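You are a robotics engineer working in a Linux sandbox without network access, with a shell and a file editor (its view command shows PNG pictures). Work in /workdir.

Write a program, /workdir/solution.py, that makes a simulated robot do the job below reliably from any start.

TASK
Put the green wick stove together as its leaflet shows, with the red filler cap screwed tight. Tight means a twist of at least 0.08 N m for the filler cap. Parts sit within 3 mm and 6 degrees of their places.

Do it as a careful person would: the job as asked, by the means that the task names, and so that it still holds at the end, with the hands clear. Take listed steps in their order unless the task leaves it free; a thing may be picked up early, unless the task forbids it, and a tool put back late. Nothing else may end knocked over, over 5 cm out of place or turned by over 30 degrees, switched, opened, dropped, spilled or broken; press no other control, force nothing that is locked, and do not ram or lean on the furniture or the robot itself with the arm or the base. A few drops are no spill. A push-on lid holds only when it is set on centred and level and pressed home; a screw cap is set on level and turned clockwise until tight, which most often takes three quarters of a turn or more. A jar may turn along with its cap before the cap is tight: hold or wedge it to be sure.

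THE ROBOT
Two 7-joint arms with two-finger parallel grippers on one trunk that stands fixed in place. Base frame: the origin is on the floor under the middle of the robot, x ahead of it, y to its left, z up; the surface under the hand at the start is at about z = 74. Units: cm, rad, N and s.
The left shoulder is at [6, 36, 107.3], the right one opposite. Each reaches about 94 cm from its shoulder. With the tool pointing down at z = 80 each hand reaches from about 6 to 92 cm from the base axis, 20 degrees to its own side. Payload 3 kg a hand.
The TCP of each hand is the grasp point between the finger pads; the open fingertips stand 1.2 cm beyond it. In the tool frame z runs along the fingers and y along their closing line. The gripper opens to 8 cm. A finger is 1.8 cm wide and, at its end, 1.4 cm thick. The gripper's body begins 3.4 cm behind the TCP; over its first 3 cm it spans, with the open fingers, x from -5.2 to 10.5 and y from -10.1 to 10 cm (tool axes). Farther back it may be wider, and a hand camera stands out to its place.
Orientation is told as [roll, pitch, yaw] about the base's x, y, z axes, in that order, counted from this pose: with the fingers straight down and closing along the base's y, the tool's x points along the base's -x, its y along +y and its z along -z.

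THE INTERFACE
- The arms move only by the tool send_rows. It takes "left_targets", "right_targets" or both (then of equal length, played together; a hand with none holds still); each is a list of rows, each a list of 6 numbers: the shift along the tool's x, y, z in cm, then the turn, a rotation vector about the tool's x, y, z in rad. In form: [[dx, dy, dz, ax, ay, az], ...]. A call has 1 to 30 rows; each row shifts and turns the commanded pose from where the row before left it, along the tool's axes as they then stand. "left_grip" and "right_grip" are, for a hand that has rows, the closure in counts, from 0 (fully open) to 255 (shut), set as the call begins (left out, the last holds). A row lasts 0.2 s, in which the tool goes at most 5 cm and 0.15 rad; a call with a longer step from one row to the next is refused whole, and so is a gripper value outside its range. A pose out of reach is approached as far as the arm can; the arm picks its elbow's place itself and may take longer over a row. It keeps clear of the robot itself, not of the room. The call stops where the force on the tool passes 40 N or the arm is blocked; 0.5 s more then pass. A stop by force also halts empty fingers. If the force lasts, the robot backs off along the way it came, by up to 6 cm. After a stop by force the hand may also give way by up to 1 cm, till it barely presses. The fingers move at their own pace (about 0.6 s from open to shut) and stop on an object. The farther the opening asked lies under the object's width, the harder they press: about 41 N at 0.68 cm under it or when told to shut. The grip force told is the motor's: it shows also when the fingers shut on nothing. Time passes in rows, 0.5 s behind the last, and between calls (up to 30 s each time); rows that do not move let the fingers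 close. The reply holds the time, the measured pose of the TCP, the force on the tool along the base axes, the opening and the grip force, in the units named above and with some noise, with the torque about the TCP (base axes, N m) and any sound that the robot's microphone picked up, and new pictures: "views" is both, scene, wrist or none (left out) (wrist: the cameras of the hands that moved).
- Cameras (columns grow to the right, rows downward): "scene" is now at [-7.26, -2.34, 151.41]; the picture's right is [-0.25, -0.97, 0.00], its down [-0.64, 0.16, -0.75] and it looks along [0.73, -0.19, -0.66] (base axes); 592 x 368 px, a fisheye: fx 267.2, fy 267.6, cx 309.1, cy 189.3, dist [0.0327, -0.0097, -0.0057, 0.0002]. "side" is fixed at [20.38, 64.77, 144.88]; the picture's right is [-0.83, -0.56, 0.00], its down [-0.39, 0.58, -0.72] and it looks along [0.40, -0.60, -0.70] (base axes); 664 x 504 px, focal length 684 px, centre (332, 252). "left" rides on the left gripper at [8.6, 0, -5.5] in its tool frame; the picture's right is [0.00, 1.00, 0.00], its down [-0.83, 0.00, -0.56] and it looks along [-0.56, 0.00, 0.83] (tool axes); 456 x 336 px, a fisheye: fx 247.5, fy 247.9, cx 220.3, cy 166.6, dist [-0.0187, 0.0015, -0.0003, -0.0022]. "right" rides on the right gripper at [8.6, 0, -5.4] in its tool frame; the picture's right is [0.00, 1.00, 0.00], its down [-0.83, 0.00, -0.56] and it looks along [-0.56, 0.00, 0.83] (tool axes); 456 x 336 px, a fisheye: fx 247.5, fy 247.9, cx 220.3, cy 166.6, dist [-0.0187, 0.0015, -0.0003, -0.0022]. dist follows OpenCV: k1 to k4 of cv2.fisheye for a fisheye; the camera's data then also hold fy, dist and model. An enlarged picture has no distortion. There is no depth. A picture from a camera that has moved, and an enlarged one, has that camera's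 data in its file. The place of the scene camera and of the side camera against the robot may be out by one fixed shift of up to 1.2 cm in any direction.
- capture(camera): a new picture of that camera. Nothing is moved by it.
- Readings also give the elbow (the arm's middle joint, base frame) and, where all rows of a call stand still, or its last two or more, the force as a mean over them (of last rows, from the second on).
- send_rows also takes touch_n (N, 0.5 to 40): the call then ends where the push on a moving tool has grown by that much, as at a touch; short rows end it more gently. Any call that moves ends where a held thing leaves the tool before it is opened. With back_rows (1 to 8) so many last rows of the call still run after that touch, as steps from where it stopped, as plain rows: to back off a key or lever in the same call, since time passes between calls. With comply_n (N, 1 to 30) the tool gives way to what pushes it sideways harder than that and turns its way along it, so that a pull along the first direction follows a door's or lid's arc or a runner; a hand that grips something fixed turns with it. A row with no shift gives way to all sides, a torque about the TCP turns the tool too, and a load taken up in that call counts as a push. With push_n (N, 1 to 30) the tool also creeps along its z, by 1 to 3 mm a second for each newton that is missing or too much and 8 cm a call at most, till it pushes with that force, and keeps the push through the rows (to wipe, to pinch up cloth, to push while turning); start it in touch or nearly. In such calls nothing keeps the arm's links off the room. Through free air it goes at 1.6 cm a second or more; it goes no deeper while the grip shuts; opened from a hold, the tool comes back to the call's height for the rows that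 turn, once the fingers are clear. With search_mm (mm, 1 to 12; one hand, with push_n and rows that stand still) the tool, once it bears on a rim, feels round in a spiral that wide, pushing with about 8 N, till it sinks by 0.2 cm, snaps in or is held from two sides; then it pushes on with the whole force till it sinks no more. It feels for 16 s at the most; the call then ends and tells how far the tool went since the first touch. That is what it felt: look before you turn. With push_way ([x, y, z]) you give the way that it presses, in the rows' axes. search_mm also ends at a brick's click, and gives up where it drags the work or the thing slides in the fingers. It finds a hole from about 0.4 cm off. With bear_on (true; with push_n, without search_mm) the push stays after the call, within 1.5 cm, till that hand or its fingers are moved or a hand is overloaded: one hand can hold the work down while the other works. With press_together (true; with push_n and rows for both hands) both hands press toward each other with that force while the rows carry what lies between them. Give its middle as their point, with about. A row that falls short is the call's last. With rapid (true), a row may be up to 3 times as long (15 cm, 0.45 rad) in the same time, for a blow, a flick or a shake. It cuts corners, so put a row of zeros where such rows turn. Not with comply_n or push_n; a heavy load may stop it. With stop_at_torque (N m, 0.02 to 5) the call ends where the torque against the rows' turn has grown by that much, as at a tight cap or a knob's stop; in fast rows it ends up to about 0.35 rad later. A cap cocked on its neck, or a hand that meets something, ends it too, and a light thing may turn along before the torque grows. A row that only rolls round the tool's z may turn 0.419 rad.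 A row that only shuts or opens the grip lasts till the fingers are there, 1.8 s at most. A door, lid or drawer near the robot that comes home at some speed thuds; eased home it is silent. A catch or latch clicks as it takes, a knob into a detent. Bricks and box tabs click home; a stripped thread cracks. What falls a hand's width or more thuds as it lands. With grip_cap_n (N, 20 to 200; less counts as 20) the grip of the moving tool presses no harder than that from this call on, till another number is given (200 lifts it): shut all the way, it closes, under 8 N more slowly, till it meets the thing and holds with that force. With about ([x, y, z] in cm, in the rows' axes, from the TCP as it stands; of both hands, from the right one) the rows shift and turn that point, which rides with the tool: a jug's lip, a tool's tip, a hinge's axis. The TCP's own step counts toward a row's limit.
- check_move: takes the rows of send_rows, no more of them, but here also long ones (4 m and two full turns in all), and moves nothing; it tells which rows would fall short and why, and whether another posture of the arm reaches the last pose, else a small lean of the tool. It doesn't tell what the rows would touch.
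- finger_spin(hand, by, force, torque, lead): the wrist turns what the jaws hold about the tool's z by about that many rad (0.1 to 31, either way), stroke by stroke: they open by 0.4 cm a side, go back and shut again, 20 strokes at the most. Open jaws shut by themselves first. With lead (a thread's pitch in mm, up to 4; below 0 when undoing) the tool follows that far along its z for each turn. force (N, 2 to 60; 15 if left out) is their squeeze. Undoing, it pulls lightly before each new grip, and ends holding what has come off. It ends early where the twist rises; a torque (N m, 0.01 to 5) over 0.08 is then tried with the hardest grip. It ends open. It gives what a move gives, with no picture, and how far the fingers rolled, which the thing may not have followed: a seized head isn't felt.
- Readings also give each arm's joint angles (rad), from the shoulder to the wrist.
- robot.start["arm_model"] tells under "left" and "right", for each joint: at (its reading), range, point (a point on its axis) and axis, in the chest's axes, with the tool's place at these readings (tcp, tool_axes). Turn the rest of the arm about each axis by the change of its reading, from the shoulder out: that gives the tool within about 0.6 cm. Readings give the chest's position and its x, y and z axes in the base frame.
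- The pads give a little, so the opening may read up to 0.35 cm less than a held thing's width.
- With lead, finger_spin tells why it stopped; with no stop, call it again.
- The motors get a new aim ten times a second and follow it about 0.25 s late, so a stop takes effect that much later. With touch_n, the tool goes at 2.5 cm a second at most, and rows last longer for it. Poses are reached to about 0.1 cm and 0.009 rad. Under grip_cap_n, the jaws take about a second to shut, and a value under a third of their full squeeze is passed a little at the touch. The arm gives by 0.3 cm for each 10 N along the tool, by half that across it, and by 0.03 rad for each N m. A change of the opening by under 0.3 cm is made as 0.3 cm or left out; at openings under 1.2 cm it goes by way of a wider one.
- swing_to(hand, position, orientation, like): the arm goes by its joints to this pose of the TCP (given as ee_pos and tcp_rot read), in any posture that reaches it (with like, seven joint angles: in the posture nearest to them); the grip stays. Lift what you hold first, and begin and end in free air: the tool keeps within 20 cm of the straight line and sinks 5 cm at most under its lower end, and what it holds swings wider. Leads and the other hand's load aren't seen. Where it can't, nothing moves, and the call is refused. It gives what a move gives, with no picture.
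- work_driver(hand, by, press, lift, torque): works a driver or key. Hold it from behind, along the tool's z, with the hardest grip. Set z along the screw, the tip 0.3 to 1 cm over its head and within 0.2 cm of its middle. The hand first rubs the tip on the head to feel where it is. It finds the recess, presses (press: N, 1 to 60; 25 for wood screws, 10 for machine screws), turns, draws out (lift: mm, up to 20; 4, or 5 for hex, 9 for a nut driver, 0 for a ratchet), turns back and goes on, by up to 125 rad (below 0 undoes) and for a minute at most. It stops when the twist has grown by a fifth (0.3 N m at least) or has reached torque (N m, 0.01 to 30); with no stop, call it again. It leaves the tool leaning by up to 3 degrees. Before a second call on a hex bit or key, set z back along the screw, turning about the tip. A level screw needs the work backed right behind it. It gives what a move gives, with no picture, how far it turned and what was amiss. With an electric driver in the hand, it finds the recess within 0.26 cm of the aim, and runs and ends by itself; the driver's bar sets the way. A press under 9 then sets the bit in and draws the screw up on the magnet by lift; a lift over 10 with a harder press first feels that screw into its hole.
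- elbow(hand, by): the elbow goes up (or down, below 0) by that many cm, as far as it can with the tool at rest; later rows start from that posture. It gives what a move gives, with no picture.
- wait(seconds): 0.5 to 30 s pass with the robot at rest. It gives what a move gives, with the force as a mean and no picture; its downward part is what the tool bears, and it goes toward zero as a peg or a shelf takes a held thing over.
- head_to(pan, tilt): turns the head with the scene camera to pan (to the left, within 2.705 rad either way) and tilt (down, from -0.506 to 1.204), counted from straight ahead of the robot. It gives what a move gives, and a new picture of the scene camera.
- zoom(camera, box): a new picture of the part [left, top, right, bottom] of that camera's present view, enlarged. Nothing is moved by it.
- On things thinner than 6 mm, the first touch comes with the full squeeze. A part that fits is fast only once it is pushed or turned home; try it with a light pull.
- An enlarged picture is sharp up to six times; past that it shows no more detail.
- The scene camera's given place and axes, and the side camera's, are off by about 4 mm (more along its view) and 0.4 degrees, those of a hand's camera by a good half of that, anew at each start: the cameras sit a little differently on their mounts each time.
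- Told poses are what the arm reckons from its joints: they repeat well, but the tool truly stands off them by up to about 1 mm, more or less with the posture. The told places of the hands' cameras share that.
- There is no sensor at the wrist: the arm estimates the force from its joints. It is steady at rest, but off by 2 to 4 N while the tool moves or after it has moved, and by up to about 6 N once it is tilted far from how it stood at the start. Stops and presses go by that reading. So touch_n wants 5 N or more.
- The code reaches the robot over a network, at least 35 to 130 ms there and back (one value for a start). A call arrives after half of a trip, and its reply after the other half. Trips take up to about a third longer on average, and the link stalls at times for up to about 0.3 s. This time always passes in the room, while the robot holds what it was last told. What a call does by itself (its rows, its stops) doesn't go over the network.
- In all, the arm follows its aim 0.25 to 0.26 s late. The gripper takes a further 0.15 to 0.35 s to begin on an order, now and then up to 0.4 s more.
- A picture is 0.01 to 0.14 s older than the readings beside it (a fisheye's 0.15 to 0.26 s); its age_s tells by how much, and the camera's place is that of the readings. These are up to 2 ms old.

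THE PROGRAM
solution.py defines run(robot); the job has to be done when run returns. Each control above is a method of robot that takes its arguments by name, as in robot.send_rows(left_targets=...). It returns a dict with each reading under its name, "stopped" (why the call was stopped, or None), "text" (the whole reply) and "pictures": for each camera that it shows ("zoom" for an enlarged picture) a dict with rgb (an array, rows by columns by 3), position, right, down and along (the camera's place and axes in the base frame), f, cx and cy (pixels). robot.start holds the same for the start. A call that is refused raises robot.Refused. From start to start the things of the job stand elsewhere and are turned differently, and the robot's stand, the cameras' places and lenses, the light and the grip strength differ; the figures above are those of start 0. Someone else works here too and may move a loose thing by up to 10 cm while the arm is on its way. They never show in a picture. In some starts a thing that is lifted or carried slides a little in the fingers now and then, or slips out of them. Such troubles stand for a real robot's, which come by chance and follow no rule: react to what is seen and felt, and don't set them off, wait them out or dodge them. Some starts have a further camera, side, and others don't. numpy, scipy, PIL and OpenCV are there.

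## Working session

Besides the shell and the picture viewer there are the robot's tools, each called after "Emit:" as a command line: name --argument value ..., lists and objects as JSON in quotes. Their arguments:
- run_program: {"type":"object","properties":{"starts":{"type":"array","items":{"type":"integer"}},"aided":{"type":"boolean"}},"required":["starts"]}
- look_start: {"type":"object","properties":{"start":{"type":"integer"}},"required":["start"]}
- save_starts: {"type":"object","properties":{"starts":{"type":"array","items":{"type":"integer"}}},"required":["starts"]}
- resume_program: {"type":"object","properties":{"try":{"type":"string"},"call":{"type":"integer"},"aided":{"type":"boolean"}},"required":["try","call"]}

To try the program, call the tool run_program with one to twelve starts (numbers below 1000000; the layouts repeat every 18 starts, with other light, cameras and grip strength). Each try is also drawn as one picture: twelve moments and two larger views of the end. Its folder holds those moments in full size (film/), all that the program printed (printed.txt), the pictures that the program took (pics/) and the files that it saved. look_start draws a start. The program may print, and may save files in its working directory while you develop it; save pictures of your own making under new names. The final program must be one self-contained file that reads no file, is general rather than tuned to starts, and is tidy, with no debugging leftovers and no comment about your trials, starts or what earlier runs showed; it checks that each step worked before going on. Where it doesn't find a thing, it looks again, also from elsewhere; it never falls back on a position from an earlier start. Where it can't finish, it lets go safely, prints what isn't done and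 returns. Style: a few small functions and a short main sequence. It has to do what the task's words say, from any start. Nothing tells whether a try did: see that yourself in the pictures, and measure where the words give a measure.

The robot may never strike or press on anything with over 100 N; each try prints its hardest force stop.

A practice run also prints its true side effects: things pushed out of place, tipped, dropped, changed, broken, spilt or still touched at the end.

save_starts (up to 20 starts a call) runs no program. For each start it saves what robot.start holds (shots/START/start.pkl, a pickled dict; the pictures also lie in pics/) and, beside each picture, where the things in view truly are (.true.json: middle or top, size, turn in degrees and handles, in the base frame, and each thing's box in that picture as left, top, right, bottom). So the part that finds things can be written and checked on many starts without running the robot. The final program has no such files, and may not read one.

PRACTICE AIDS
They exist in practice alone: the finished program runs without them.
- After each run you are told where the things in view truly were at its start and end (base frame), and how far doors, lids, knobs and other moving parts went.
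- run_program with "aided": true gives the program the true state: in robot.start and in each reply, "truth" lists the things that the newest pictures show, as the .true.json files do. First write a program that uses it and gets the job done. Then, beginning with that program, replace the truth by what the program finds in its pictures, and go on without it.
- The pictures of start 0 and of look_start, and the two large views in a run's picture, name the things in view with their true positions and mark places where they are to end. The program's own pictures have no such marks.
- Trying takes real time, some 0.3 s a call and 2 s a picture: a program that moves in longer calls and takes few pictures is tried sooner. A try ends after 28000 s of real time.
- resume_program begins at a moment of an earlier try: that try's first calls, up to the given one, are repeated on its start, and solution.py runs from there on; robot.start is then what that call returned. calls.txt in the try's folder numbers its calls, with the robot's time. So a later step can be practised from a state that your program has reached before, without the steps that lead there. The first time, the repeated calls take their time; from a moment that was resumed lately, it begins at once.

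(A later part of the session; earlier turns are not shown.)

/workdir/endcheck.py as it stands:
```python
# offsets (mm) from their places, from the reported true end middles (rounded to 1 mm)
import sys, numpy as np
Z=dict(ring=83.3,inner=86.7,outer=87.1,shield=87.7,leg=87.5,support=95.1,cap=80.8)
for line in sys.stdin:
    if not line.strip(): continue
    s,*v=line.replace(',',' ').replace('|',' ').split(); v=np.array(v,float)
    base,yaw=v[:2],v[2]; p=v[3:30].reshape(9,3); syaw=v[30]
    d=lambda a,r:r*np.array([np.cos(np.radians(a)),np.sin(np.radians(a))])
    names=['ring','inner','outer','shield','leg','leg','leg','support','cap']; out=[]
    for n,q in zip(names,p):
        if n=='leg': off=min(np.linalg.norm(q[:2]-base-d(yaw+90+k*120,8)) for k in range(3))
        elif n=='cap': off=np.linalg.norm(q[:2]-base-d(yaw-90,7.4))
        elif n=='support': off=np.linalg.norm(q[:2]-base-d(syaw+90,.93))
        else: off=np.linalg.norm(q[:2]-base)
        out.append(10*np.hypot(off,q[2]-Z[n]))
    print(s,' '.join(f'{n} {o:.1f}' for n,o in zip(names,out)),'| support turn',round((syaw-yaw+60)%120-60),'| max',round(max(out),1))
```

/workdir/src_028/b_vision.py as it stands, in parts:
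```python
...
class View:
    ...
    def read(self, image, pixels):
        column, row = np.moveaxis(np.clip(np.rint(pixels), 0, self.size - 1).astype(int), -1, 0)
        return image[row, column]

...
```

Emit:
run_program --starts '[45,46,47,48,49,50,51,52,53]'

```text
start 45: the program ran to its end; ended at 813 s after 540 calls; force stops 0; side effects: none; picture: runs/030_start45/film.png
truly, at the start (base frame, cm): stove base middle [47.9, -4.7, 79.3], turned -90.0 degrees; burner ring middle [43.4, 11.8, 76.1], turned -90.0 degrees; inner chimney middle [40.1, -25.1, 79.1], turned 168.0 degrees; outer chimney middle [59.9, -21.3, 79.5], turned 18.0 degrees; heat shield middle [58.6, -38.5, 80.1], turned -90.0 degrees; stove leg middle [40.0, -30.7, 82.5], turned -90.0 degrees; stove leg middle [40.0, -36.5, 82.5], turned -90.0 degrees; stove leg middle [40.0, -42.3, 82.5], turned -90.0 degrees; pan support middle [51.0, 32.4, 76.1], turned 83.0 degrees; filler cap middle [36.3, 25.3, 75.7], turned 133.0 degrees; stove leaflet middle [76.6, 9.8, 87.3], turned -92.0 degrees; stove parts board middle [47.9, -4.7, 75.8], turned -90.0 degrees
truly, at the end (base frame, cm): stove base middle [47.9, -4.6, 79.3], turned -90.0 degrees; burner ring middle [47.9, -4.6, 83.3], turned -72.0 degrees; inner chimney middle [47.9, -4.7, 86.7], turned -173.0 degrees; outer chimney middle [47.9, -4.6, 87.1], turned 64.0 degrees; heat shield middle [48.0, -4.6, 87.7], turned -38.0 degrees; stove leg middle [55.9, -4.7, 87.5], turned 141.0 degrees; stove leg middle [43.9, 2.4, 87.5], turned -60.0 degrees; stove leg middle [43.8, -11.5, 87.5], turned -66.0 degrees; pan support middle [47.5, -3.8, 95.1], turned 30.0 degrees; filler cap middle [40.5, -4.6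, 80.8], turned 160.0 degrees
The stove is assembled.

start 46: the program ran to its end; ended at 1035 s after 671 calls; force stops 0; side effects: none; picture: runs/030_start46/film.png
truly, at the start (base frame, cm): stove base middle [56.5, -4.5, 79.3], turned -90.0 degrees; burner ring middle [52.0, 12.0, 76.1], turned -90.0 degrees; inner chimney middle [38.2, -22.7, 76.0], turned 85.0 degrees; outer chimney middle [55.8, -54.0, 76.8], turned -178.0 degrees; heat shield middle [65.3, -28.8, 80.1], turned 127.0 degrees; stove leg middle [48.5, -30.5, 82.5], turned -90.0 degrees; stove leg middle [48.5, -36.3, 82.5], turned -90.0 degrees; stove leg middle [48.5, -42.1, 82.5], turned -90.0 degrees; pan support middle [55.7, 32.4, 76.1], turned 14.0 degrees; filler cap middle [69.4, 14.6, 75.5], turned -124.0 degrees; stove leaflet middle [87.4, 12.5, 87.3], turned -101.0 degrees; stove parts board middle [56.5, -4.5, 75.8], turned -90.0 degrees
truly, at the end (base frame, cm): stove base middle [56.5, -4.5, 79.3], turned -90.0 degrees; burner ring middle [56.5, -4.5, 83.3], turned -77.0 degrees; inner chimney middle [56.6, -4.3, 86.7], turned -144.0 degrees; outer chimney middle [56.5, -4.4, 87.1], turned 25.0 degrees; heat shield middle [56.5, -4.4, 87.7], turned 145.0 degrees; stove leg middle [64.4, -4.5, 87.5], turned 30.0 degrees; stove leg middle [52.4, 2.5, 87.5], turned -60.0 degrees; stove leg middle [52.4, -11.4, 87.5], turned -73.0 degrees; pan support middle [56.1, -3.7, 95.1], turned 30.0 degrees; filler cap middle [49.1, -4.5, 80.8], turned 136.0 degrees
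The stove is assembled.

start 47: the program ran to its end; ended at 932 s after 618 calls; force stops 0; side effects: none; picture: runs/030_start47/film.png
truly, at the start (base frame, cm): stove base middle [50.8, -0.1, 79.3], turned -88.0 degrees; burner ring middle [45.6, 16.2, 76.1], turned -88.0 degrees; inner chimney middle [47.0, -42.4, 79.1], turned -152.0 degrees; outer chimney middle [54.9, -17.0, 79.5], turned -133.0 degrees; heat shield middle [53.1, -27.6, 80.1], turned -88.0 degrees; stove leg middle [43.8, -26.4, 82.5], turned -88.0 degrees; stove leg middle [44.1, -32.2, 82.5], turned -88.0 degrees; stove leg middle [44.3, -38.0, 82.5], turned -88.0 degrees; pan support middle [52.8, 33.1, 76.1], turned -88.0 degrees; filler cap middle [64.6, -16.6, 75.4], turned -78.0 degrees; stove parts board middle [50.8, -0.1, 75.8], turned -88.0 degrees; sieve disc middle [64.5, -53.5, 75.0], turned -90.0 degrees; stove leaflet middle [81.7, 16.4, 87.3], turned -76.0 degrees
truly, at the end (base frame, cm): stove base middle [50.6, -0.1, 79.3], turned -87.0 degrees; burner ring middle [50.7, -0.2, 83.3], turned -75.0 degrees; inner chimney middle [50.6, -0.2, 86.7], turned -29.0 degrees; outer chimney middle [50.6, -0.2, 87.1], turned 22.0 degrees; heat shield middle [50.7, -0.1, 87.7], turned 21.0 degrees; stove leg middle [58.6, 0.2, 87.5], turned 24.0 degrees; stove leg middle [46.3, 6.6, 87.5], turned 176.0 degrees; stove leg middle [46.9, -7.2, 87.5], turned -68.0 degrees; pan support middle [51.6, -0.1, 95.1], turned -88.0 degrees; filler cap middle [43.2, -0.5, 80.8], turned 3.0 degrees
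Trouble: the filler cap is no longer where it was.
The stove is assembled.

start 48: the program ran to its end; ended at 1056 s after 689 calls; force stops 0; side effects: none; picture: runs/030_start48/film.png
truly, at the start (base frame, cm): stove base middle [55.7, -4.6, 79.3], turned -92.0 degrees; burner ring middle [51.7, 12.0, 76.1], turned -92.0 degrees; inner chimney middle [43.0, -20.3, 79.1], turned -1.0 degrees; outer chimney middle [65.9, -24.7, 79.5], turned -148.0 degrees; heat shield middle [62.8, -37.0, 80.1], turned 19.0 degrees; stove leg middle [46.9, -30.3, 82.5], turned -92.0 degrees; stove leg middle [46.8, -36.1, 82.5], turned -92.0 degrees; stove leg middle [46.6, -41.9, 82.5], turned -92.0 degrees; pan support middle [50.3, 34.7, 76.1], turned 31.0 degrees; filler cap middle [66.9, 14.3, 75.7], turned 164.0 degrees; stove leaflet middle [86.8, 13.7, 87.3], turned -95.0 degrees; stove parts board middle [55.7, -4.6, 75.8], turned -92.0 degrees
truly, at the end (base frame, cm): stove base middle [55.6, -4.5, 79.3], turned -92.0 degrees; burner ring middle [55.6, -4.5, 83.3], turned -85.0 degrees; inner chimney middle [55.5, -4.6, 86.7], turned -2.0 degrees; outer chimney middle [55.6, -4.5, 87.1], turned 12.0 degrees; heat shield middle [55.6, -4.6, 87.7], turned 47.0 degrees; stove leg middle [63.5, -4.8, 87.5], turned 26.0 degrees; stove leg middle [51.7, 2.5, 87.5], turned 174.0 degrees; stove leg middle [51.3, -11.4, 87.5], turned -70.0 degrees; pan support middle [55.2, -3.8, 95.1], turned 28.0 degrees; filler cap middle [48.2, -4.3, 80.8], turned -83.0 degrees
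Trouble: the left hand did not get there: stopped in row 5 (left hand): the held thing left the tool; the commanded pose is now the measured one.
Trouble: the left hand did not get there: stopped in row 5 (left hand): the held thing left the tool; the commanded pose is now the measured one.
The stove is assembled.

start 49: the program ran to its end; ended at 575 s after 344 calls; force stops 0; side effects: none; picture: runs/030_start49/film.png
truly, at the start (base frame, cm): stove base middle [54.1, -9.2, 79.3], turned -90.0 degrees; burner ring middle [49.7, 7.4, 76.1], turned -90.0 degrees; inner chimney middle [50.8, -30.2, 79.1], turned -120.0 degrees; outer chimney middle [47.7, -58.5, 76.9], turned -169.0 degrees; heat shield middle [65.2, -43.1, 80.1], turned -58.0 degrees; stove leg middle [45.9, -35.1, 82.5], turned -90.0 degrees; stove leg middle [45.8, -40.9, 82.5], turned -90.0 degrees; stove leg middle [45.8, -46.7, 82.5], turned -90.0 degrees; pan support middle [50.5, 29.4, 76.1], turned -27.0 degrees; filler cap middle [60.9, 9.1, 75.7], turned 32.0 degrees; stove leaflet middle [83.6, 7.1, 87.3], turned -85.0 degrees; stove parts board middle [54.1, -9.2, 75.8], turned -90.0 degrees
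truly, at the end (base frame, cm): stove base middle [54.1, -9.2, 79.3], turned -91.0 degrees; burner ring middle [54.2, -9.1, 83.3], turned -90.0 degrees; inner chimney middle [50.9, -36.6, 76.9], turned -179.0 degrees; outer chimney middle [47.7, -58.5, 76.9], turned -169.0 degrees; heat shield middle [65.2, -43.1, 80.1], turned -58.0 degrees; stove leg middle [45.9, -35.1, 82.5], turned -90.0 degrees; stove leg middle [45.8, -40.9, 82.5], turned -90.0 degrees; stove leg middle [45.8, -46.7, 82.5], turned -90.0 degrees; pan support middle [50.5, 29.4, 76.1], turned -27.0 degrees; filler cap middle [46.7, -9.1, 80.8], turned 136.0 degrees
Trouble: the right hand did not get there: stopped in row 4 (right hand): the held thing left the tool; the commanded pose is now the measured one.
Trouble: there is no way to take the inner chimney.
Trouble: there is no way to take the inner chimney.
Trouble: there is no way to take the inner chimney.
Trouble: there is no way to take the inner chimney.
Trouble: there is no way to take the inner chimney.
Trouble: there is no way to take the inner chimney.
Trouble: there is no way to take the inner chimney.
Trouble: there is no way to take the inner chimney.
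Trouble: there is no way to take the inner chimney.
Trouble: there is no way to take the inner chimney.
Trouble: there is no way to take the inner chimney.
Trouble: there is no way to take the inner chimney.
Trouble: there is no way to take the inner chimney.
Not done: inner chimney, outer chimney, heat shield, first leg, second leg, third leg, pan support

start 50: the program ran to its end; ended at 810 s after 542 calls; force stops 0; side effects: none; picture: runs/030_start50/film.png
truly, at the start (base frame, cm): stove base middle [45.7, -4.0, 79.3], turned -90.0 degrees; burner ring middle [41.3, 12.5, 76.1], turned -90.0 degrees; inner chimney middle [41.9, -24.9, 79.1], turned -20.0 degrees; outer chimney middle [57.2, -21.9, 79.5], turned -123.0 degrees; heat shield middle [46.3, -38.4, 80.1], turned 26.0 degrees; stove leg middle [37.5, -30.0, 82.5], turned -90.0 degrees; stove leg middle [37.5, -35.8, 82.5], turned -90.0 degrees; stove leg middle [37.4, -41.6, 82.5], turned -90.0 degrees; pan support middle [50.1, 31.6, 76.1], turned -162.0 degrees; filler cap middle [54.4, 14.8, 75.7], turned 156.0 degrees; stove parts board middle [45.7, -4.0, 75.8], turned -90.0 degrees; sieve disc middle [59.5, -58.5, 75.0], turned -90.0 degrees
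truly, at the end (base frame, cm): stove base middle [45.7, -4.0, 79.3], turned -91.0 degrees; burner ring middle [45.6, -4.0, 83.3], turned -76.0 degrees; inner chimney middle [45.6, -4.1, 86.7], turned -23.0 degrees; outer chimney middle [45.7, -4.0, 87.1], turned -105.0 degrees; heat shield middle [45.7, -4.0, 87.7], turned 70.0 degrees; stove leg middle [53.6, -4.1, 87.5], turned 26.0 degrees; stove leg middle [41.7, 3.0, 87.5], turned -76.0 degrees; stove leg middle [41.5, -10.9, 87.5], turned -61.0 degrees; pan support middle [45.2, -4.7, 95.1], turned 150.0 degrees; filler cap middle [38.3, -3.9, 80.8], turned -105.0 degrees
The stove is assembled.

start 51: the program ran to its end; ended at 819 s after 551 calls; force stops 0; side effects: none; picture: runs/030_start51/film.png
truly, at the start (base frame, cm): stove base middle [54.8, -5.4, 79.3], turned -93.0 degrees; burner ring middle [51.2, 11.3, 76.1], turned -93.0 degrees; inner chimney middle [50.8, -21.7, 79.1], turned 117.0 degrees; outer chimney middle [63.4, -24.1, 79.5], turned -172.0 degrees; heat shield middle [60.5, -38.8, 80.1], turned 145.0 degrees; stove leg middle [45.4, -30.9, 82.5], turned -93.0 degrees; stove leg middle [45.0, -36.7, 82.5], turned -93.0 degrees; stove leg middle [44.7, -42.5, 82.5], turned -93.0 degrees; pan support middle [48.1, 31.8, 76.1], turned 110.0 degrees; filler cap middle [66.6, 14.8, 75.7], turned -76.0 degrees; stove parts board middle [54.8, -5.4, 75.8], turned -93.0 degrees; stove leaflet middle [90.5, 7.0, 87.3], turned -80.0 degrees
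truly, at the end (base frame, cm): stove base middle [54.8, -5.4, 79.3], turned -93.0 degrees; burner ring middle [54.8, -5.4, 83.3], turned -83.0 degrees; inner chimney middle [54.8, -5.5, 86.7], turned 159.0 degrees; outer chimney middle [54.8, -5.3, 87.1], turned 152.0 degrees; heat shield middle [54.8, -5.4, 87.7], turned 175.0 degrees; stove leg middle [62.7, -5.9, 87.5], turned 149.0 degrees; stove leg middle [51.1, 1.7, 87.5], turned 168.0 degrees; stove leg middle [50.3, -12.1, 87.5], turned -74.0 degrees; pan support middle [54.4, -4.7, 95.1], turned 27.0 degrees; filler cap middle [47.4, -5.0, 80.8], turned -47.0 degrees
The stove is assembled.

start 52: the program ran to its end; ended at 921 s after 596 calls; force stops 0; side effects: none; picture: runs/030_start52/film.png
truly, at the start (base frame, cm): stove base middle [49.7, 4.1, 79.3], turned -88.0 degrees; burner ring middle [39.5, 22.4, 76.1], turned -169.0 degrees; inner chimney middle [41.9, -38.8, 79.1], turned 117.0 degrees; outer chimney middle [45.8, -14.1, 79.5], turned 77.0 degrees; heat shield middle [52.8, -30.4, 80.1], turned 152.0 degrees; stove leg middle [42.8, -22.2, 82.5], turned -88.0 degrees; stove leg middle [43.0, -28.0, 82.5], turned -88.0 degrees; stove leg middle [43.3, -33.8, 82.5], turned -88.0 degrees; pan support middle [45.4, 40.8, 76.1], turned 168.0 degrees; filler cap middle [57.8, 22.2, 75.7], turned 4.0 degrees; stove leaflet middle [82.2, 21.9, 87.3], turned -106.0 degrees; sieve disc middle [64.5, -48.5, 75.0], turned -90.0 degrees; stove parts board middle [49.7, 4.1, 75.8], turned -88.0 degrees
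truly, at the end (base frame, cm): stove base middle [49.7, 4.1, 79.3], turned -88.0 degrees; burner ring middle [49.6, 4.1, 83.3], turned -147.0 degrees; inner chimney middle [49.7, 4.1, 86.7], turned 137.0 degrees; outer chimney middle [49.7, 4.2, 87.1], turned 57.0 degrees; heat shield middle [49.5, 4.1, 87.7], turned 176.0 degrees; stove leg middle [57.6, 4.4, 87.5], turned 28.0 degrees; stove leg middle [45.3, 10.9, 87.5], turned -72.0 degrees; stove leg middle [45.8, -2.9, 87.5], turned -73.0 degrees; pan support middle [49.2, 3.3, 95.1], turned 152.0 degrees; filler cap middle [42.3, 3.9, 80.8], turned -176.0 degrees
Trouble: the burner ring is no longer where it was.
The stove is assembled.

start 53: the program ran to its end; ended at 800 s after 545 calls; force stops 0; side effects: none; picture: runs/030_start53/film.png
truly, at the start (base frame, cm): stove base middle [56.0, 11.2, 79.3], turned -91.0 degrees; burner ring middle [51.7, 27.7, 76.1], turned -91.0 degrees; inner chimney middle [48.6, -8.7, 79.1], turned -140.0 degrees; outer chimney middle [66.4, -7.3, 79.5], turned -59.0 degrees; heat shield middle [54.6, -25.2, 80.1], turned -5.0 degrees; stove leg middle [47.6, -14.7, 82.5], turned -91.0 degrees; stove leg middle [47.5, -20.5, 82.5], turned -91.0 degrees; stove leg middle [47.4, -26.3, 82.5], turned -91.0 degrees; pan support middle [49.4, 45.1, 76.1], turned 164.0 degrees; filler cap middle [63.8, 33.1, 75.7], turned -11.0 degrees; stove parts board middle [56.0, 11.2, 75.8], turned -91.0 degrees; sieve disc middle [69.5, -43.5, 75.0], turned -90.0 degrees; stove leaflet middle [84.4, 23.6, 87.3], turned -86.0 degrees; pulp bag middle [83.5, -43.5, 77.2], turned -90.0 degrees
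truly, at the end (base frame, cm): stove base middle [55.9, 11.2, 79.3], turned -91.0 degrees; burner ring middle [56.0, 11.2, 83.3], turned -79.0 degrees; inner chimney middle [56.0, 11.3, 86.7], turned 177.0 degrees; outer chimney middle [55.9, 11.3, 87.1], turned -42.0 degrees; heat shield middle [55.9, 11.2, 87.7], turned 19.0 degrees; stove leg middle [63.9, 11.1, 87.5], turned -59.0 degrees; stove leg middle [52.0, 18.2, 87.5], turned -74.0 degrees; stove leg middle [51.7, 4.4, 87.5], turned -93.0 degrees; pan support middle [55.5, 10.5, 95.1], turned 149.0 degrees; filler cap middle [48.5, 11.4, 80.8], turned -23.0 degrees
The stove is assembled.
```

View /workdir/runs/030_start49/film.png

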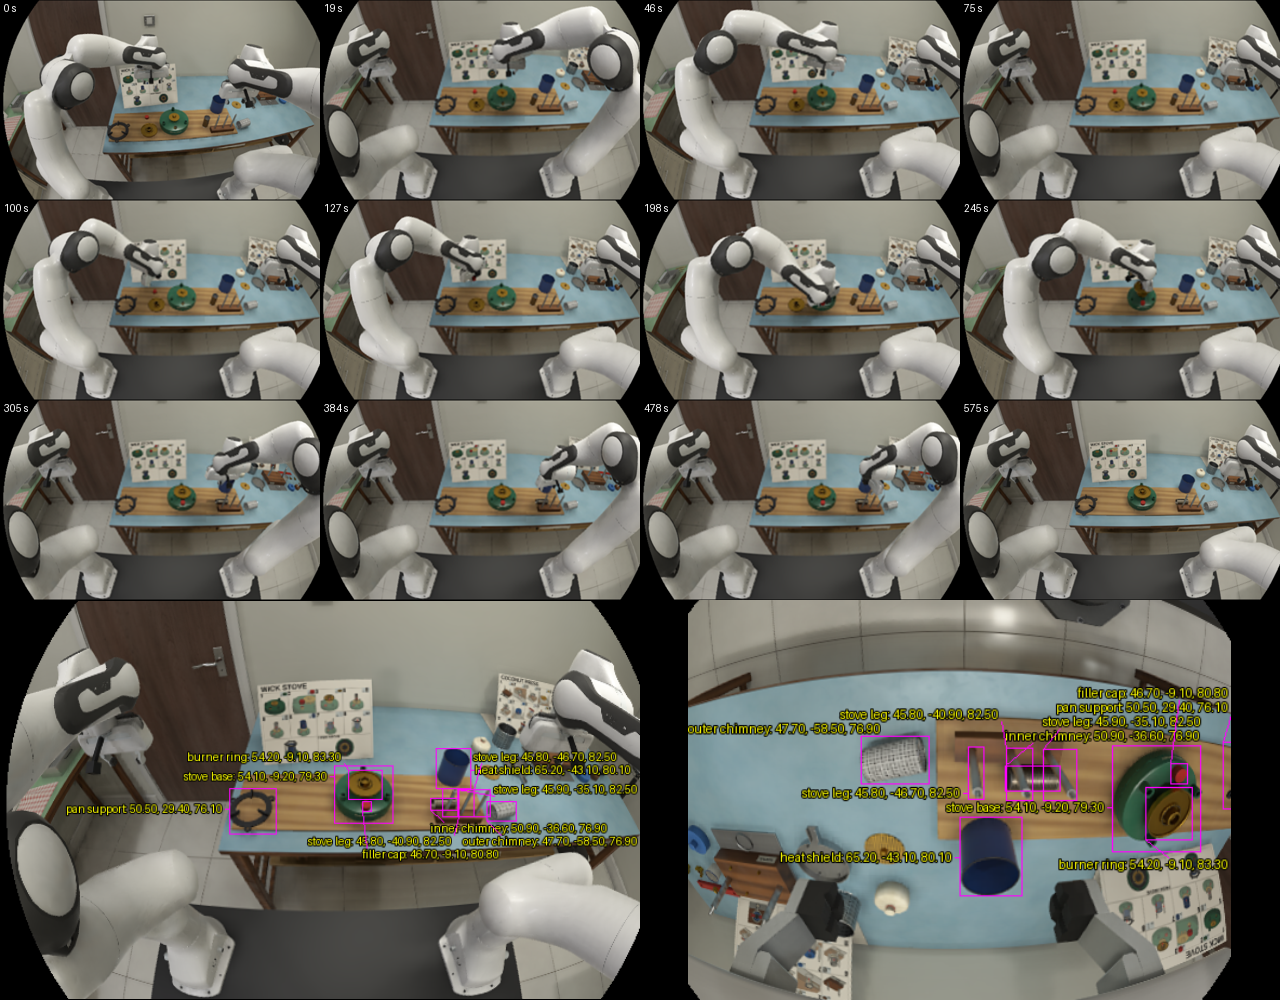

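```bash
cd /workdir && cp solution.py solution_030.py && cp -r src src_030 && python endcheck.py <<'E'
45 47.9,-4.6,-90 | 47.9,-4.6,83.3 47.9,-4.7,86.7 47.9,-4.6,87.1 48.0,-4.6,87.7 55.9,-4.7,87.5 43.9,2.4,87.5 43.8,-11.5,87.5 47.5,-3.8,95.1 40.5,-4.6,80.8 | 30
46 56.5,-4.5,-90 | 56.5,-4.5,83.3 56.6,-4.3,86.7 56.5,-4.4,87.1 56.5,-4.4,87.7 64.4,-4.5,87.5 52.4,2.5,87.5 52.4,-11.4,87.5 56.1,-3.7,95.1 49.1,-4.5,80.8 | 30
47 50.6,-0.1,-87 | 50.7,-0.2,83.3 50.6,-0.2,86.7 50.6,-0.2,87.1 50.7,-0.1,87.7 58.6,0.2,87.5 46.3,6.6,87.5 46.9,-7.2,87.5 51.6,-0.1,95.1 43.2,-0.5,80.8 | -88
48 55.6,-4.5,-92 | 55.6,-4.5,83.3 55.5,-4.6,86.7 55.6,-4.5,87.1 55.6,-4.6,87.7 63.5,-4.8,87.5 51.7,2.5,87.5 51.3,-11.4,87.5 55.2,-3.8,95.1 48.2,-4.3,80.8 | 28
50 45.7,-4.0,-91 | 45.6,-4.0,83.3 45.6,-4.1,86.7 45.7,-4.0,87.1 45.7,-4.0,87.7 53.6,-4.1,87.5 41.7,3.0,87.5 41.5,-10.9,87.5 45.2,-4.7,95.1 38.3,-3.9,80.8 | 150
51 54.8,-5.4,-93 | 54.8,-5.4,83.3 54.8,-5.5,86.7 54.8,-5.3,87.1 54.8,-5.4,87.7 62.7,-5.9,87.5 51.1,1.7,87.5 50.3,-12.1,87.5 54.4,-4.7,95.1 47.4,-5.0,80.8 | 27
52 49.7,4.1,-88 | 49.6,4.1,83.3 49.7,4.1,86.7 49.7,4.2,87.1 49.5,4.1,87.7 57.6,4.4,87.5 45.3,10.9,87.5 45.8,-2.9,87.5 49.2,3.3,95.1 42.3,3.9,80.8 | 152
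53 55.9,11.2,-91 | 56.0,11.2,83.3 56.0,11.3,86.7 55.9,11.3,87.1 55.9,11.2,87.7 63.9,11.1,87.5 52.0,18.2,87.5 51.7,4.4,87.5 55.5,10.5,95.1 48.5,11.4,80.8 | 149
E
grep -v " wait" runs/030_start49/calls.txt | sed -n '125,200p' | tr '\n' ';'; ls runs/030_start49/pics/*.png | xargs -n1 basename | tr '\n' ' '
```

```text
45 ring 0.0 inner 1.0 outer 0.0 shield 1.0 leg 1.0 leg 0.7 leg 1.0 support 0.7 cap 0.0 | support turn 0 | max 1.0
46 ring 0.0 inner 2.2 outer 1.0 shield 1.0 leg 1.0 leg 1.2 leg 1.0 support 0.7 cap 0.0 | support turn 0 | max 2.2
47 ring 1.4 inner 1.0 outer 1.0 shield 1.0 leg 1.2 leg 0.6 leg 0.7 support 0.8 cap 0.2 | support turn -1 | max 1.4
48 ring 0.0 inner 1.4 outer 0.0 shield 1.0 leg 1.0 leg 1.6 leg 1.3 support 1.3 cap 0.6 | support turn 0 | max 1.6
50 ring 1.0 inner 1.4 outer 0.0 shield 0.0 leg 1.1 leg 1.2 leg 0.9 support 1.1 cap 0.3 | support turn 1 | max 1.4
51 ring 0.0 inner 1.0 outer 1.0 shield 0.0 leg 1.2 leg 0.7 leg 1.4 support 1.3 cap 0.2 | support turn 0 | max 1.4
52 ring 1.0 inner 0.0 outer 1.0 shield 2.0 leg 1.0 leg 1.6 leg 1.6 support 0.7 cap 0.6 | support turn 0 | max 2.0
53 ring 1.0 inner 1.4 outer 1.0 shield 0.0 leg 0.4 leg 0.2 leg 1.0 support 1.3 cap 0.7 | support turn 0 | max 1.4
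154 277.9 s zoom;155 281.5 s send_rows;156 282.3 s send_rows;158 283.4 s zoom;159 285.8 s check_move;160 289.2 s send_rows;161 290.0 s send_rows;162 291.2 s send_rows;164 292.3 s zoom;165 293.2 s send_rows;166 296.8 s send_rows;168 297.9 s zoom;169 299.7 s send_rows;170 301.2 s send_rows;172 302.4 s zoom;173 304.2 s send_rows;174 305.0 s send_rows;175 307.0 s send_rows;176 308.3 s send_rows;177 309.4 s send_rows;178 310.1 s send_rows;180 311.2 s zoom;181 312.1 s send_rows;182 315.6 s send_rows;183 316.4 s send_rows;185 317.8 s zoom;186 320.8 s send_rows;187 321.7 s send_rows;188 322.5 s send_rows;190 323.6 s zoom;191 325.6 s send_rows;192 326.3 s send_rows;194 327.5 s zoom;195 328.7 s send_rows;196 334.2 s send_rows;197 335.2 s send_rows;199 336.3 s zoom;200 343.3 s send_rows;201 345.3 s send_rows;202 346.1 s send_rows;203 349.3 s send_rows;205 350.4 s zoom;206 351.5 s send_rows;207 354.7 s send_rows;208 355.8 s send_rows;210 356.9 s zoom;211 364.4 s send_rows;212 366.4 s send_rows;213 367.1 s send_rows;214 368.1 s send_rows;215 368.9 s send_rows;217 370.0 s zoom;218 371.1 s send_rows;219 374.4 s send_rows;220 375.5 s send_rows;222 376.7 s zoom;223 383.8 s send_rows;224 385.8 s send_rows;225 386.5 s send_rows;226 387.6 s send_rows;227 388.3 s send_rows;229 389.5 s zoom;230 390.6 s send_rows;231 393.7 s send_rows;232 394.8 s send_rows;234 396.0 s zoom;235 402.7 s send_rows;236 404.6 s send_rows;237 405.4 s send_rows;238 406.4 s send_rows;239 407.3 s send_rows;241 408.4 s zoom;242 409.5 s send_rows;243 412.6 s send_rows;244 413.8 s send_rows;246 414.9 s zoom;000_left.png 000_right.png 000_scene.png 000_side.png 008_scene.png 009_zoom.png 010_scene.png 011_zoom.png 016_zoom.png 021_zoom.png 026_zoom.png 035_zoom.png 040_zoom.png 045_zoom.png 052_scene.png 053_zoom.png 054_scene.png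 055_zoom.png 056_zoom.png 057_zoom.png 058_zoom.png 059_scene.png 060_zoom.png 065_zoom.png 070_zoom.png 077_zoom.png 082_zoom.png 086_zoom.png 092_zoom.png 095_zoom.png 100_zoom.png 112_zoom.png 117_zoom.png 119_zoom.png 123_zoom.png 128_zoom.png 134_zoom.png 139_zoom.png 143_zoom.png 148_zoom.png 151_zoom.png 156_zoom.png 164_zoom.png 168_zoom.png 170_zoom.png 178_zoom.png 182_zoom.png 189_zoom.png 193_zoom.png 197_zoom.png 206_zoom.png 211_zoom.png 217_zoom.png 221_zoom.png 226_zoom.png 233_zoom.png 238_zoom.png 246_zoom.png 251_zoom.png 259_zoom.png 264_zoom.png 272_zoom.png 277_zoom.png 284_zoom.png 289_zoom.png 296_zoom.png 302_zoom.png 309_zoom.png 314_zoom.png 322_zoom.png 327_zoom.png 333_zoom.png 339_zoom.png 346_zoom.png 351_zoom.png 359_zoom.png 364_zoom.png 371_zoom.png 377_zoom.png 
```

```bash
cd /workdir && ls; ls shots | tr '\n' ' '; cat ed.py; python - <<'E'
import json,glob
f=sorted(glob.glob('shots/13/pics/*.true.json') or glob.glob('shots/13/**/*.true.json',recursive=True))
print(f); print(open(f[0]).read()[:900])
E
```

```text
__pycache__
dev.py
ed.py
endcheck.py
geo.py
mk.sh
mont.py
off.py
ov.py
pics
rp.py
runs
shots
sim.py
sm.py
solution.py
solution_030.py
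src
src_017
src_018
src_024
src_028
src_030
start0
t1.py
t10.py
t11.py
t12.py
t13.py
t14.py
t15.py
t16.py
t17.py
t18.py
t19.py
t2.py
t20.py
t21.py
t22.py
t23.py
t24.py
t25.py
t26.py
t27.py
t28.py
t29.py
t3.py
t4.py
t5.py
t6.py
t7.py
t8.py
t9.py
tl.py
vw.py
0 1 10 11 12 13 14 15 16 17 2 3 4 5 6 7 8 9 def sub(f, a, b, n=1):
    f = '/workdir/src/' + {'a':'a_geometry','b':'b_vision','c':'c_robot','d':'d_bench','e':'e_find','f':'f_work','z':'z_dev'}[f] + '.py'
    s = open(f).read(); assert s.count(a) >= 1, (f, a); assert n == 0 or s.count(a) == 1, ('many', f, a); open(f, 'w').write(s.replace(a, b))
['shots/13/pics/000_left.true.json', 'shots/13/pics/000_right.true.json', 'shots/13/pics/000_scene.true.json', 'shots/13/pics/000_side.true.json']
{"time_s": 0.0, "things": [{"name": "stove base", "centre": [54.1, -9.2, 79.3], "size": [19.0, 19.0, 8.8], "yaw": -90.0, "tilt": 0, "foot_top_z": [74.9, 83.7], "box": [61, -37, 203, 98]}, {"name": "burner ring", "centre": [49.7, 7.4, 76.1], "size": [11.0, 11.0, 2.4], "yaw": -90.0, "tilt": 0, "foot_top_z": [74.9, 77.3], "box": [210, -34, 286, 34]}, {"name": "inner chimney", "centre": [50.8, -30.2, 79.1], "size": [4.0, 4.0, 8.5], "yaw": -120.0, "tilt": 0, "foot_top_z": [74.9, 83.4], "box": [3, 11, 57, 57]}, {"name": "outer chimney", "centre": [47.7, -58.5, 76.9], "size": [5.8, 5.7, 9.2], "yaw": -169.0, "tilt": 90, "foot_top_z": [73.2, 80.6], "box": [-41, 30, -14, 72]}, {"name": "heat shield", "centre": [65.2, -43.1, 80.1], "size": [10.0, 10.0, 10.4], "yaw": -58.0, "tilt": 0, "foot_top_z": [74.9, 85.3], "box": [-29, 80, 35, 151]}, {"name": "stove leg", "centre": [45.9, -35.1, 82.5], "size":
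```

```bash
cd /workdir && cat sim.py | head -80; for f in t23 t24 t25 t26 t27 t28 t29; do echo "== $f"; head -4 $f.py | cut -c1-170; done
```

```text
# offline planner check on the true layouts (no robot, can_pass always true)
from rp import *
import json
class FakeLink:
    def __init__(s,start): s.readings=dict(start); s.robot=s; s.start=start
    Refused=KeyError
def mkbench(s):
    start=pickle.load(open(f'shots/{s}/start.pkl','rb'))
    class R: pass
    r=R(); r.start=start; b=Bench(r); T={}
    for f in glob.glob(f'shots/{s}/pics/*.true.json'):
        for t in json.load(open(f))['things']: T[t['name']]=t
    for f in glob.glob(f'runs/01*_start{s}/o/0[0-6]*.pkl'):
        for v in pickle.load(open(f,'rb'))['views']:
            for t in v['truth'] or []: T.setdefault(t['name'],t)
    t=T['stove base']; base=frame([*t['centre'][:2],74.9],UP*np.radians(t['yaw']+90))
    b.poses['base']=b.poses['board']=base
    b.poses['leaflet']=frame(place_of(base)+(33,12,-.9))
    for k,l in enumerate(LEGS): b.poses[l]=base@frame(RACK_HOLES[k])
    for n in ORDER:
        if n in LEGS: continue
        if n not in T: print('  missing',n); continue
        t=T[n]; sh=shape_of(n); c=np.array(t['centre'])
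        if t['tilt']>60: R_=spin(np.radians(YAW.get((s,n),t['yaw']+90)))@pitch(np.pi/2)
        elif t['tilt']>3: R_=base@frame(-place_of(base))@pitch(np.radians(t['tilt'])); R_[:3,3]=0
        else: R_=spin(np.radians(t['yaw']+90))
        b.poses[n]=frame(c)@R_@frame(-sh.middle)
    return b
YAW={}
Arm.can_pass=lambda s,p:True
Bench.visit=lambda *a,**k:None
def simulate(b,names=ORDER):
    for n in names:
        if n not in b.poses: continue
        out=[]
        for k in range(5):
            t=time.time()
            try: arm,grip,goal,final=plan(b,n)
            except Trouble as e: out.append('NO WAY'); break
            l=lambda p:round(float(np.degrees(tilt_of(p@DOWN))))
            out.append(f"{arm.side[0]}{l(b.poses[n]@grip)}>{l(goal@grip)} g{place_of(grip)[2]:.1f}"+('' if final else f' to {place_of(goal)[:2].round()} t{np.degrees(tilt_of(goal)):.0f}')+(f' {time.time()-t:.0f}s' if time.time()-t>5 else ''))
            b.poses[n]=goal if tilt_of(goal)>.8 or final else frame((*place_of(goal)[:2],BOARD_TOP))
            if final: break
        b.mounted.append(n)
        yield n,out
if __name__=='__main__':
  for s in map(int,sys.argv[1:]):
    b=mkbench(s); print(s,place_of(b.poses['base'])[:2],' | '.join(f"{n.split()[0][:3]} "+', '.join(o) for n,o in simulate(b)),flush=True)
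== t23
import glob,re,numpy as np,collections
np.set_printoptions(precision=2,suppress=True,linewidth=200)
R=collections.defaultdict(list)
for run in sorted(glob.glob('runs/0[12]*_start*')):
== t24
from rp import *
import re
for run in sorted(r for p in sys.argv[1:] for r in glob.glob(f'runs/{p}*_start*')):
    L=open(run+'/log.txt').read()
== t25
from rp import *
import re
out=[]
for run in sorted(r for p in sys.argv[1:] for r in glob.glob(f'runs/{p}*_start*')):
== t26
from rp import *
import re
ims=[]
for run in ('019_start4','020_start12'):
== t27
from rp import *
import re
H=[];I=[]
for run in sorted(r for p in ('018','019','020') for r in glob.glob(f'runs/{p}*_start*')):
== t28
from t27 import *
for p in ([4.88,4.85,.13,10.3,4.87,.15,.08],[4.9,4.85,.13,10.28,4.88,.12,.1],[4.9,4.88,.12,10.28,4.88,.12,.06],[4.92,4.85,.13,10.27,4.85,.13,.13],[4.88,4.86,.13,10.27,4.8
== t29
from rp import *
import re
D=[]
for run in sorted(glob.glob('runs/028_start2[028]'))+sorted(glob.glob('runs/027_start*'))[:4]:
```

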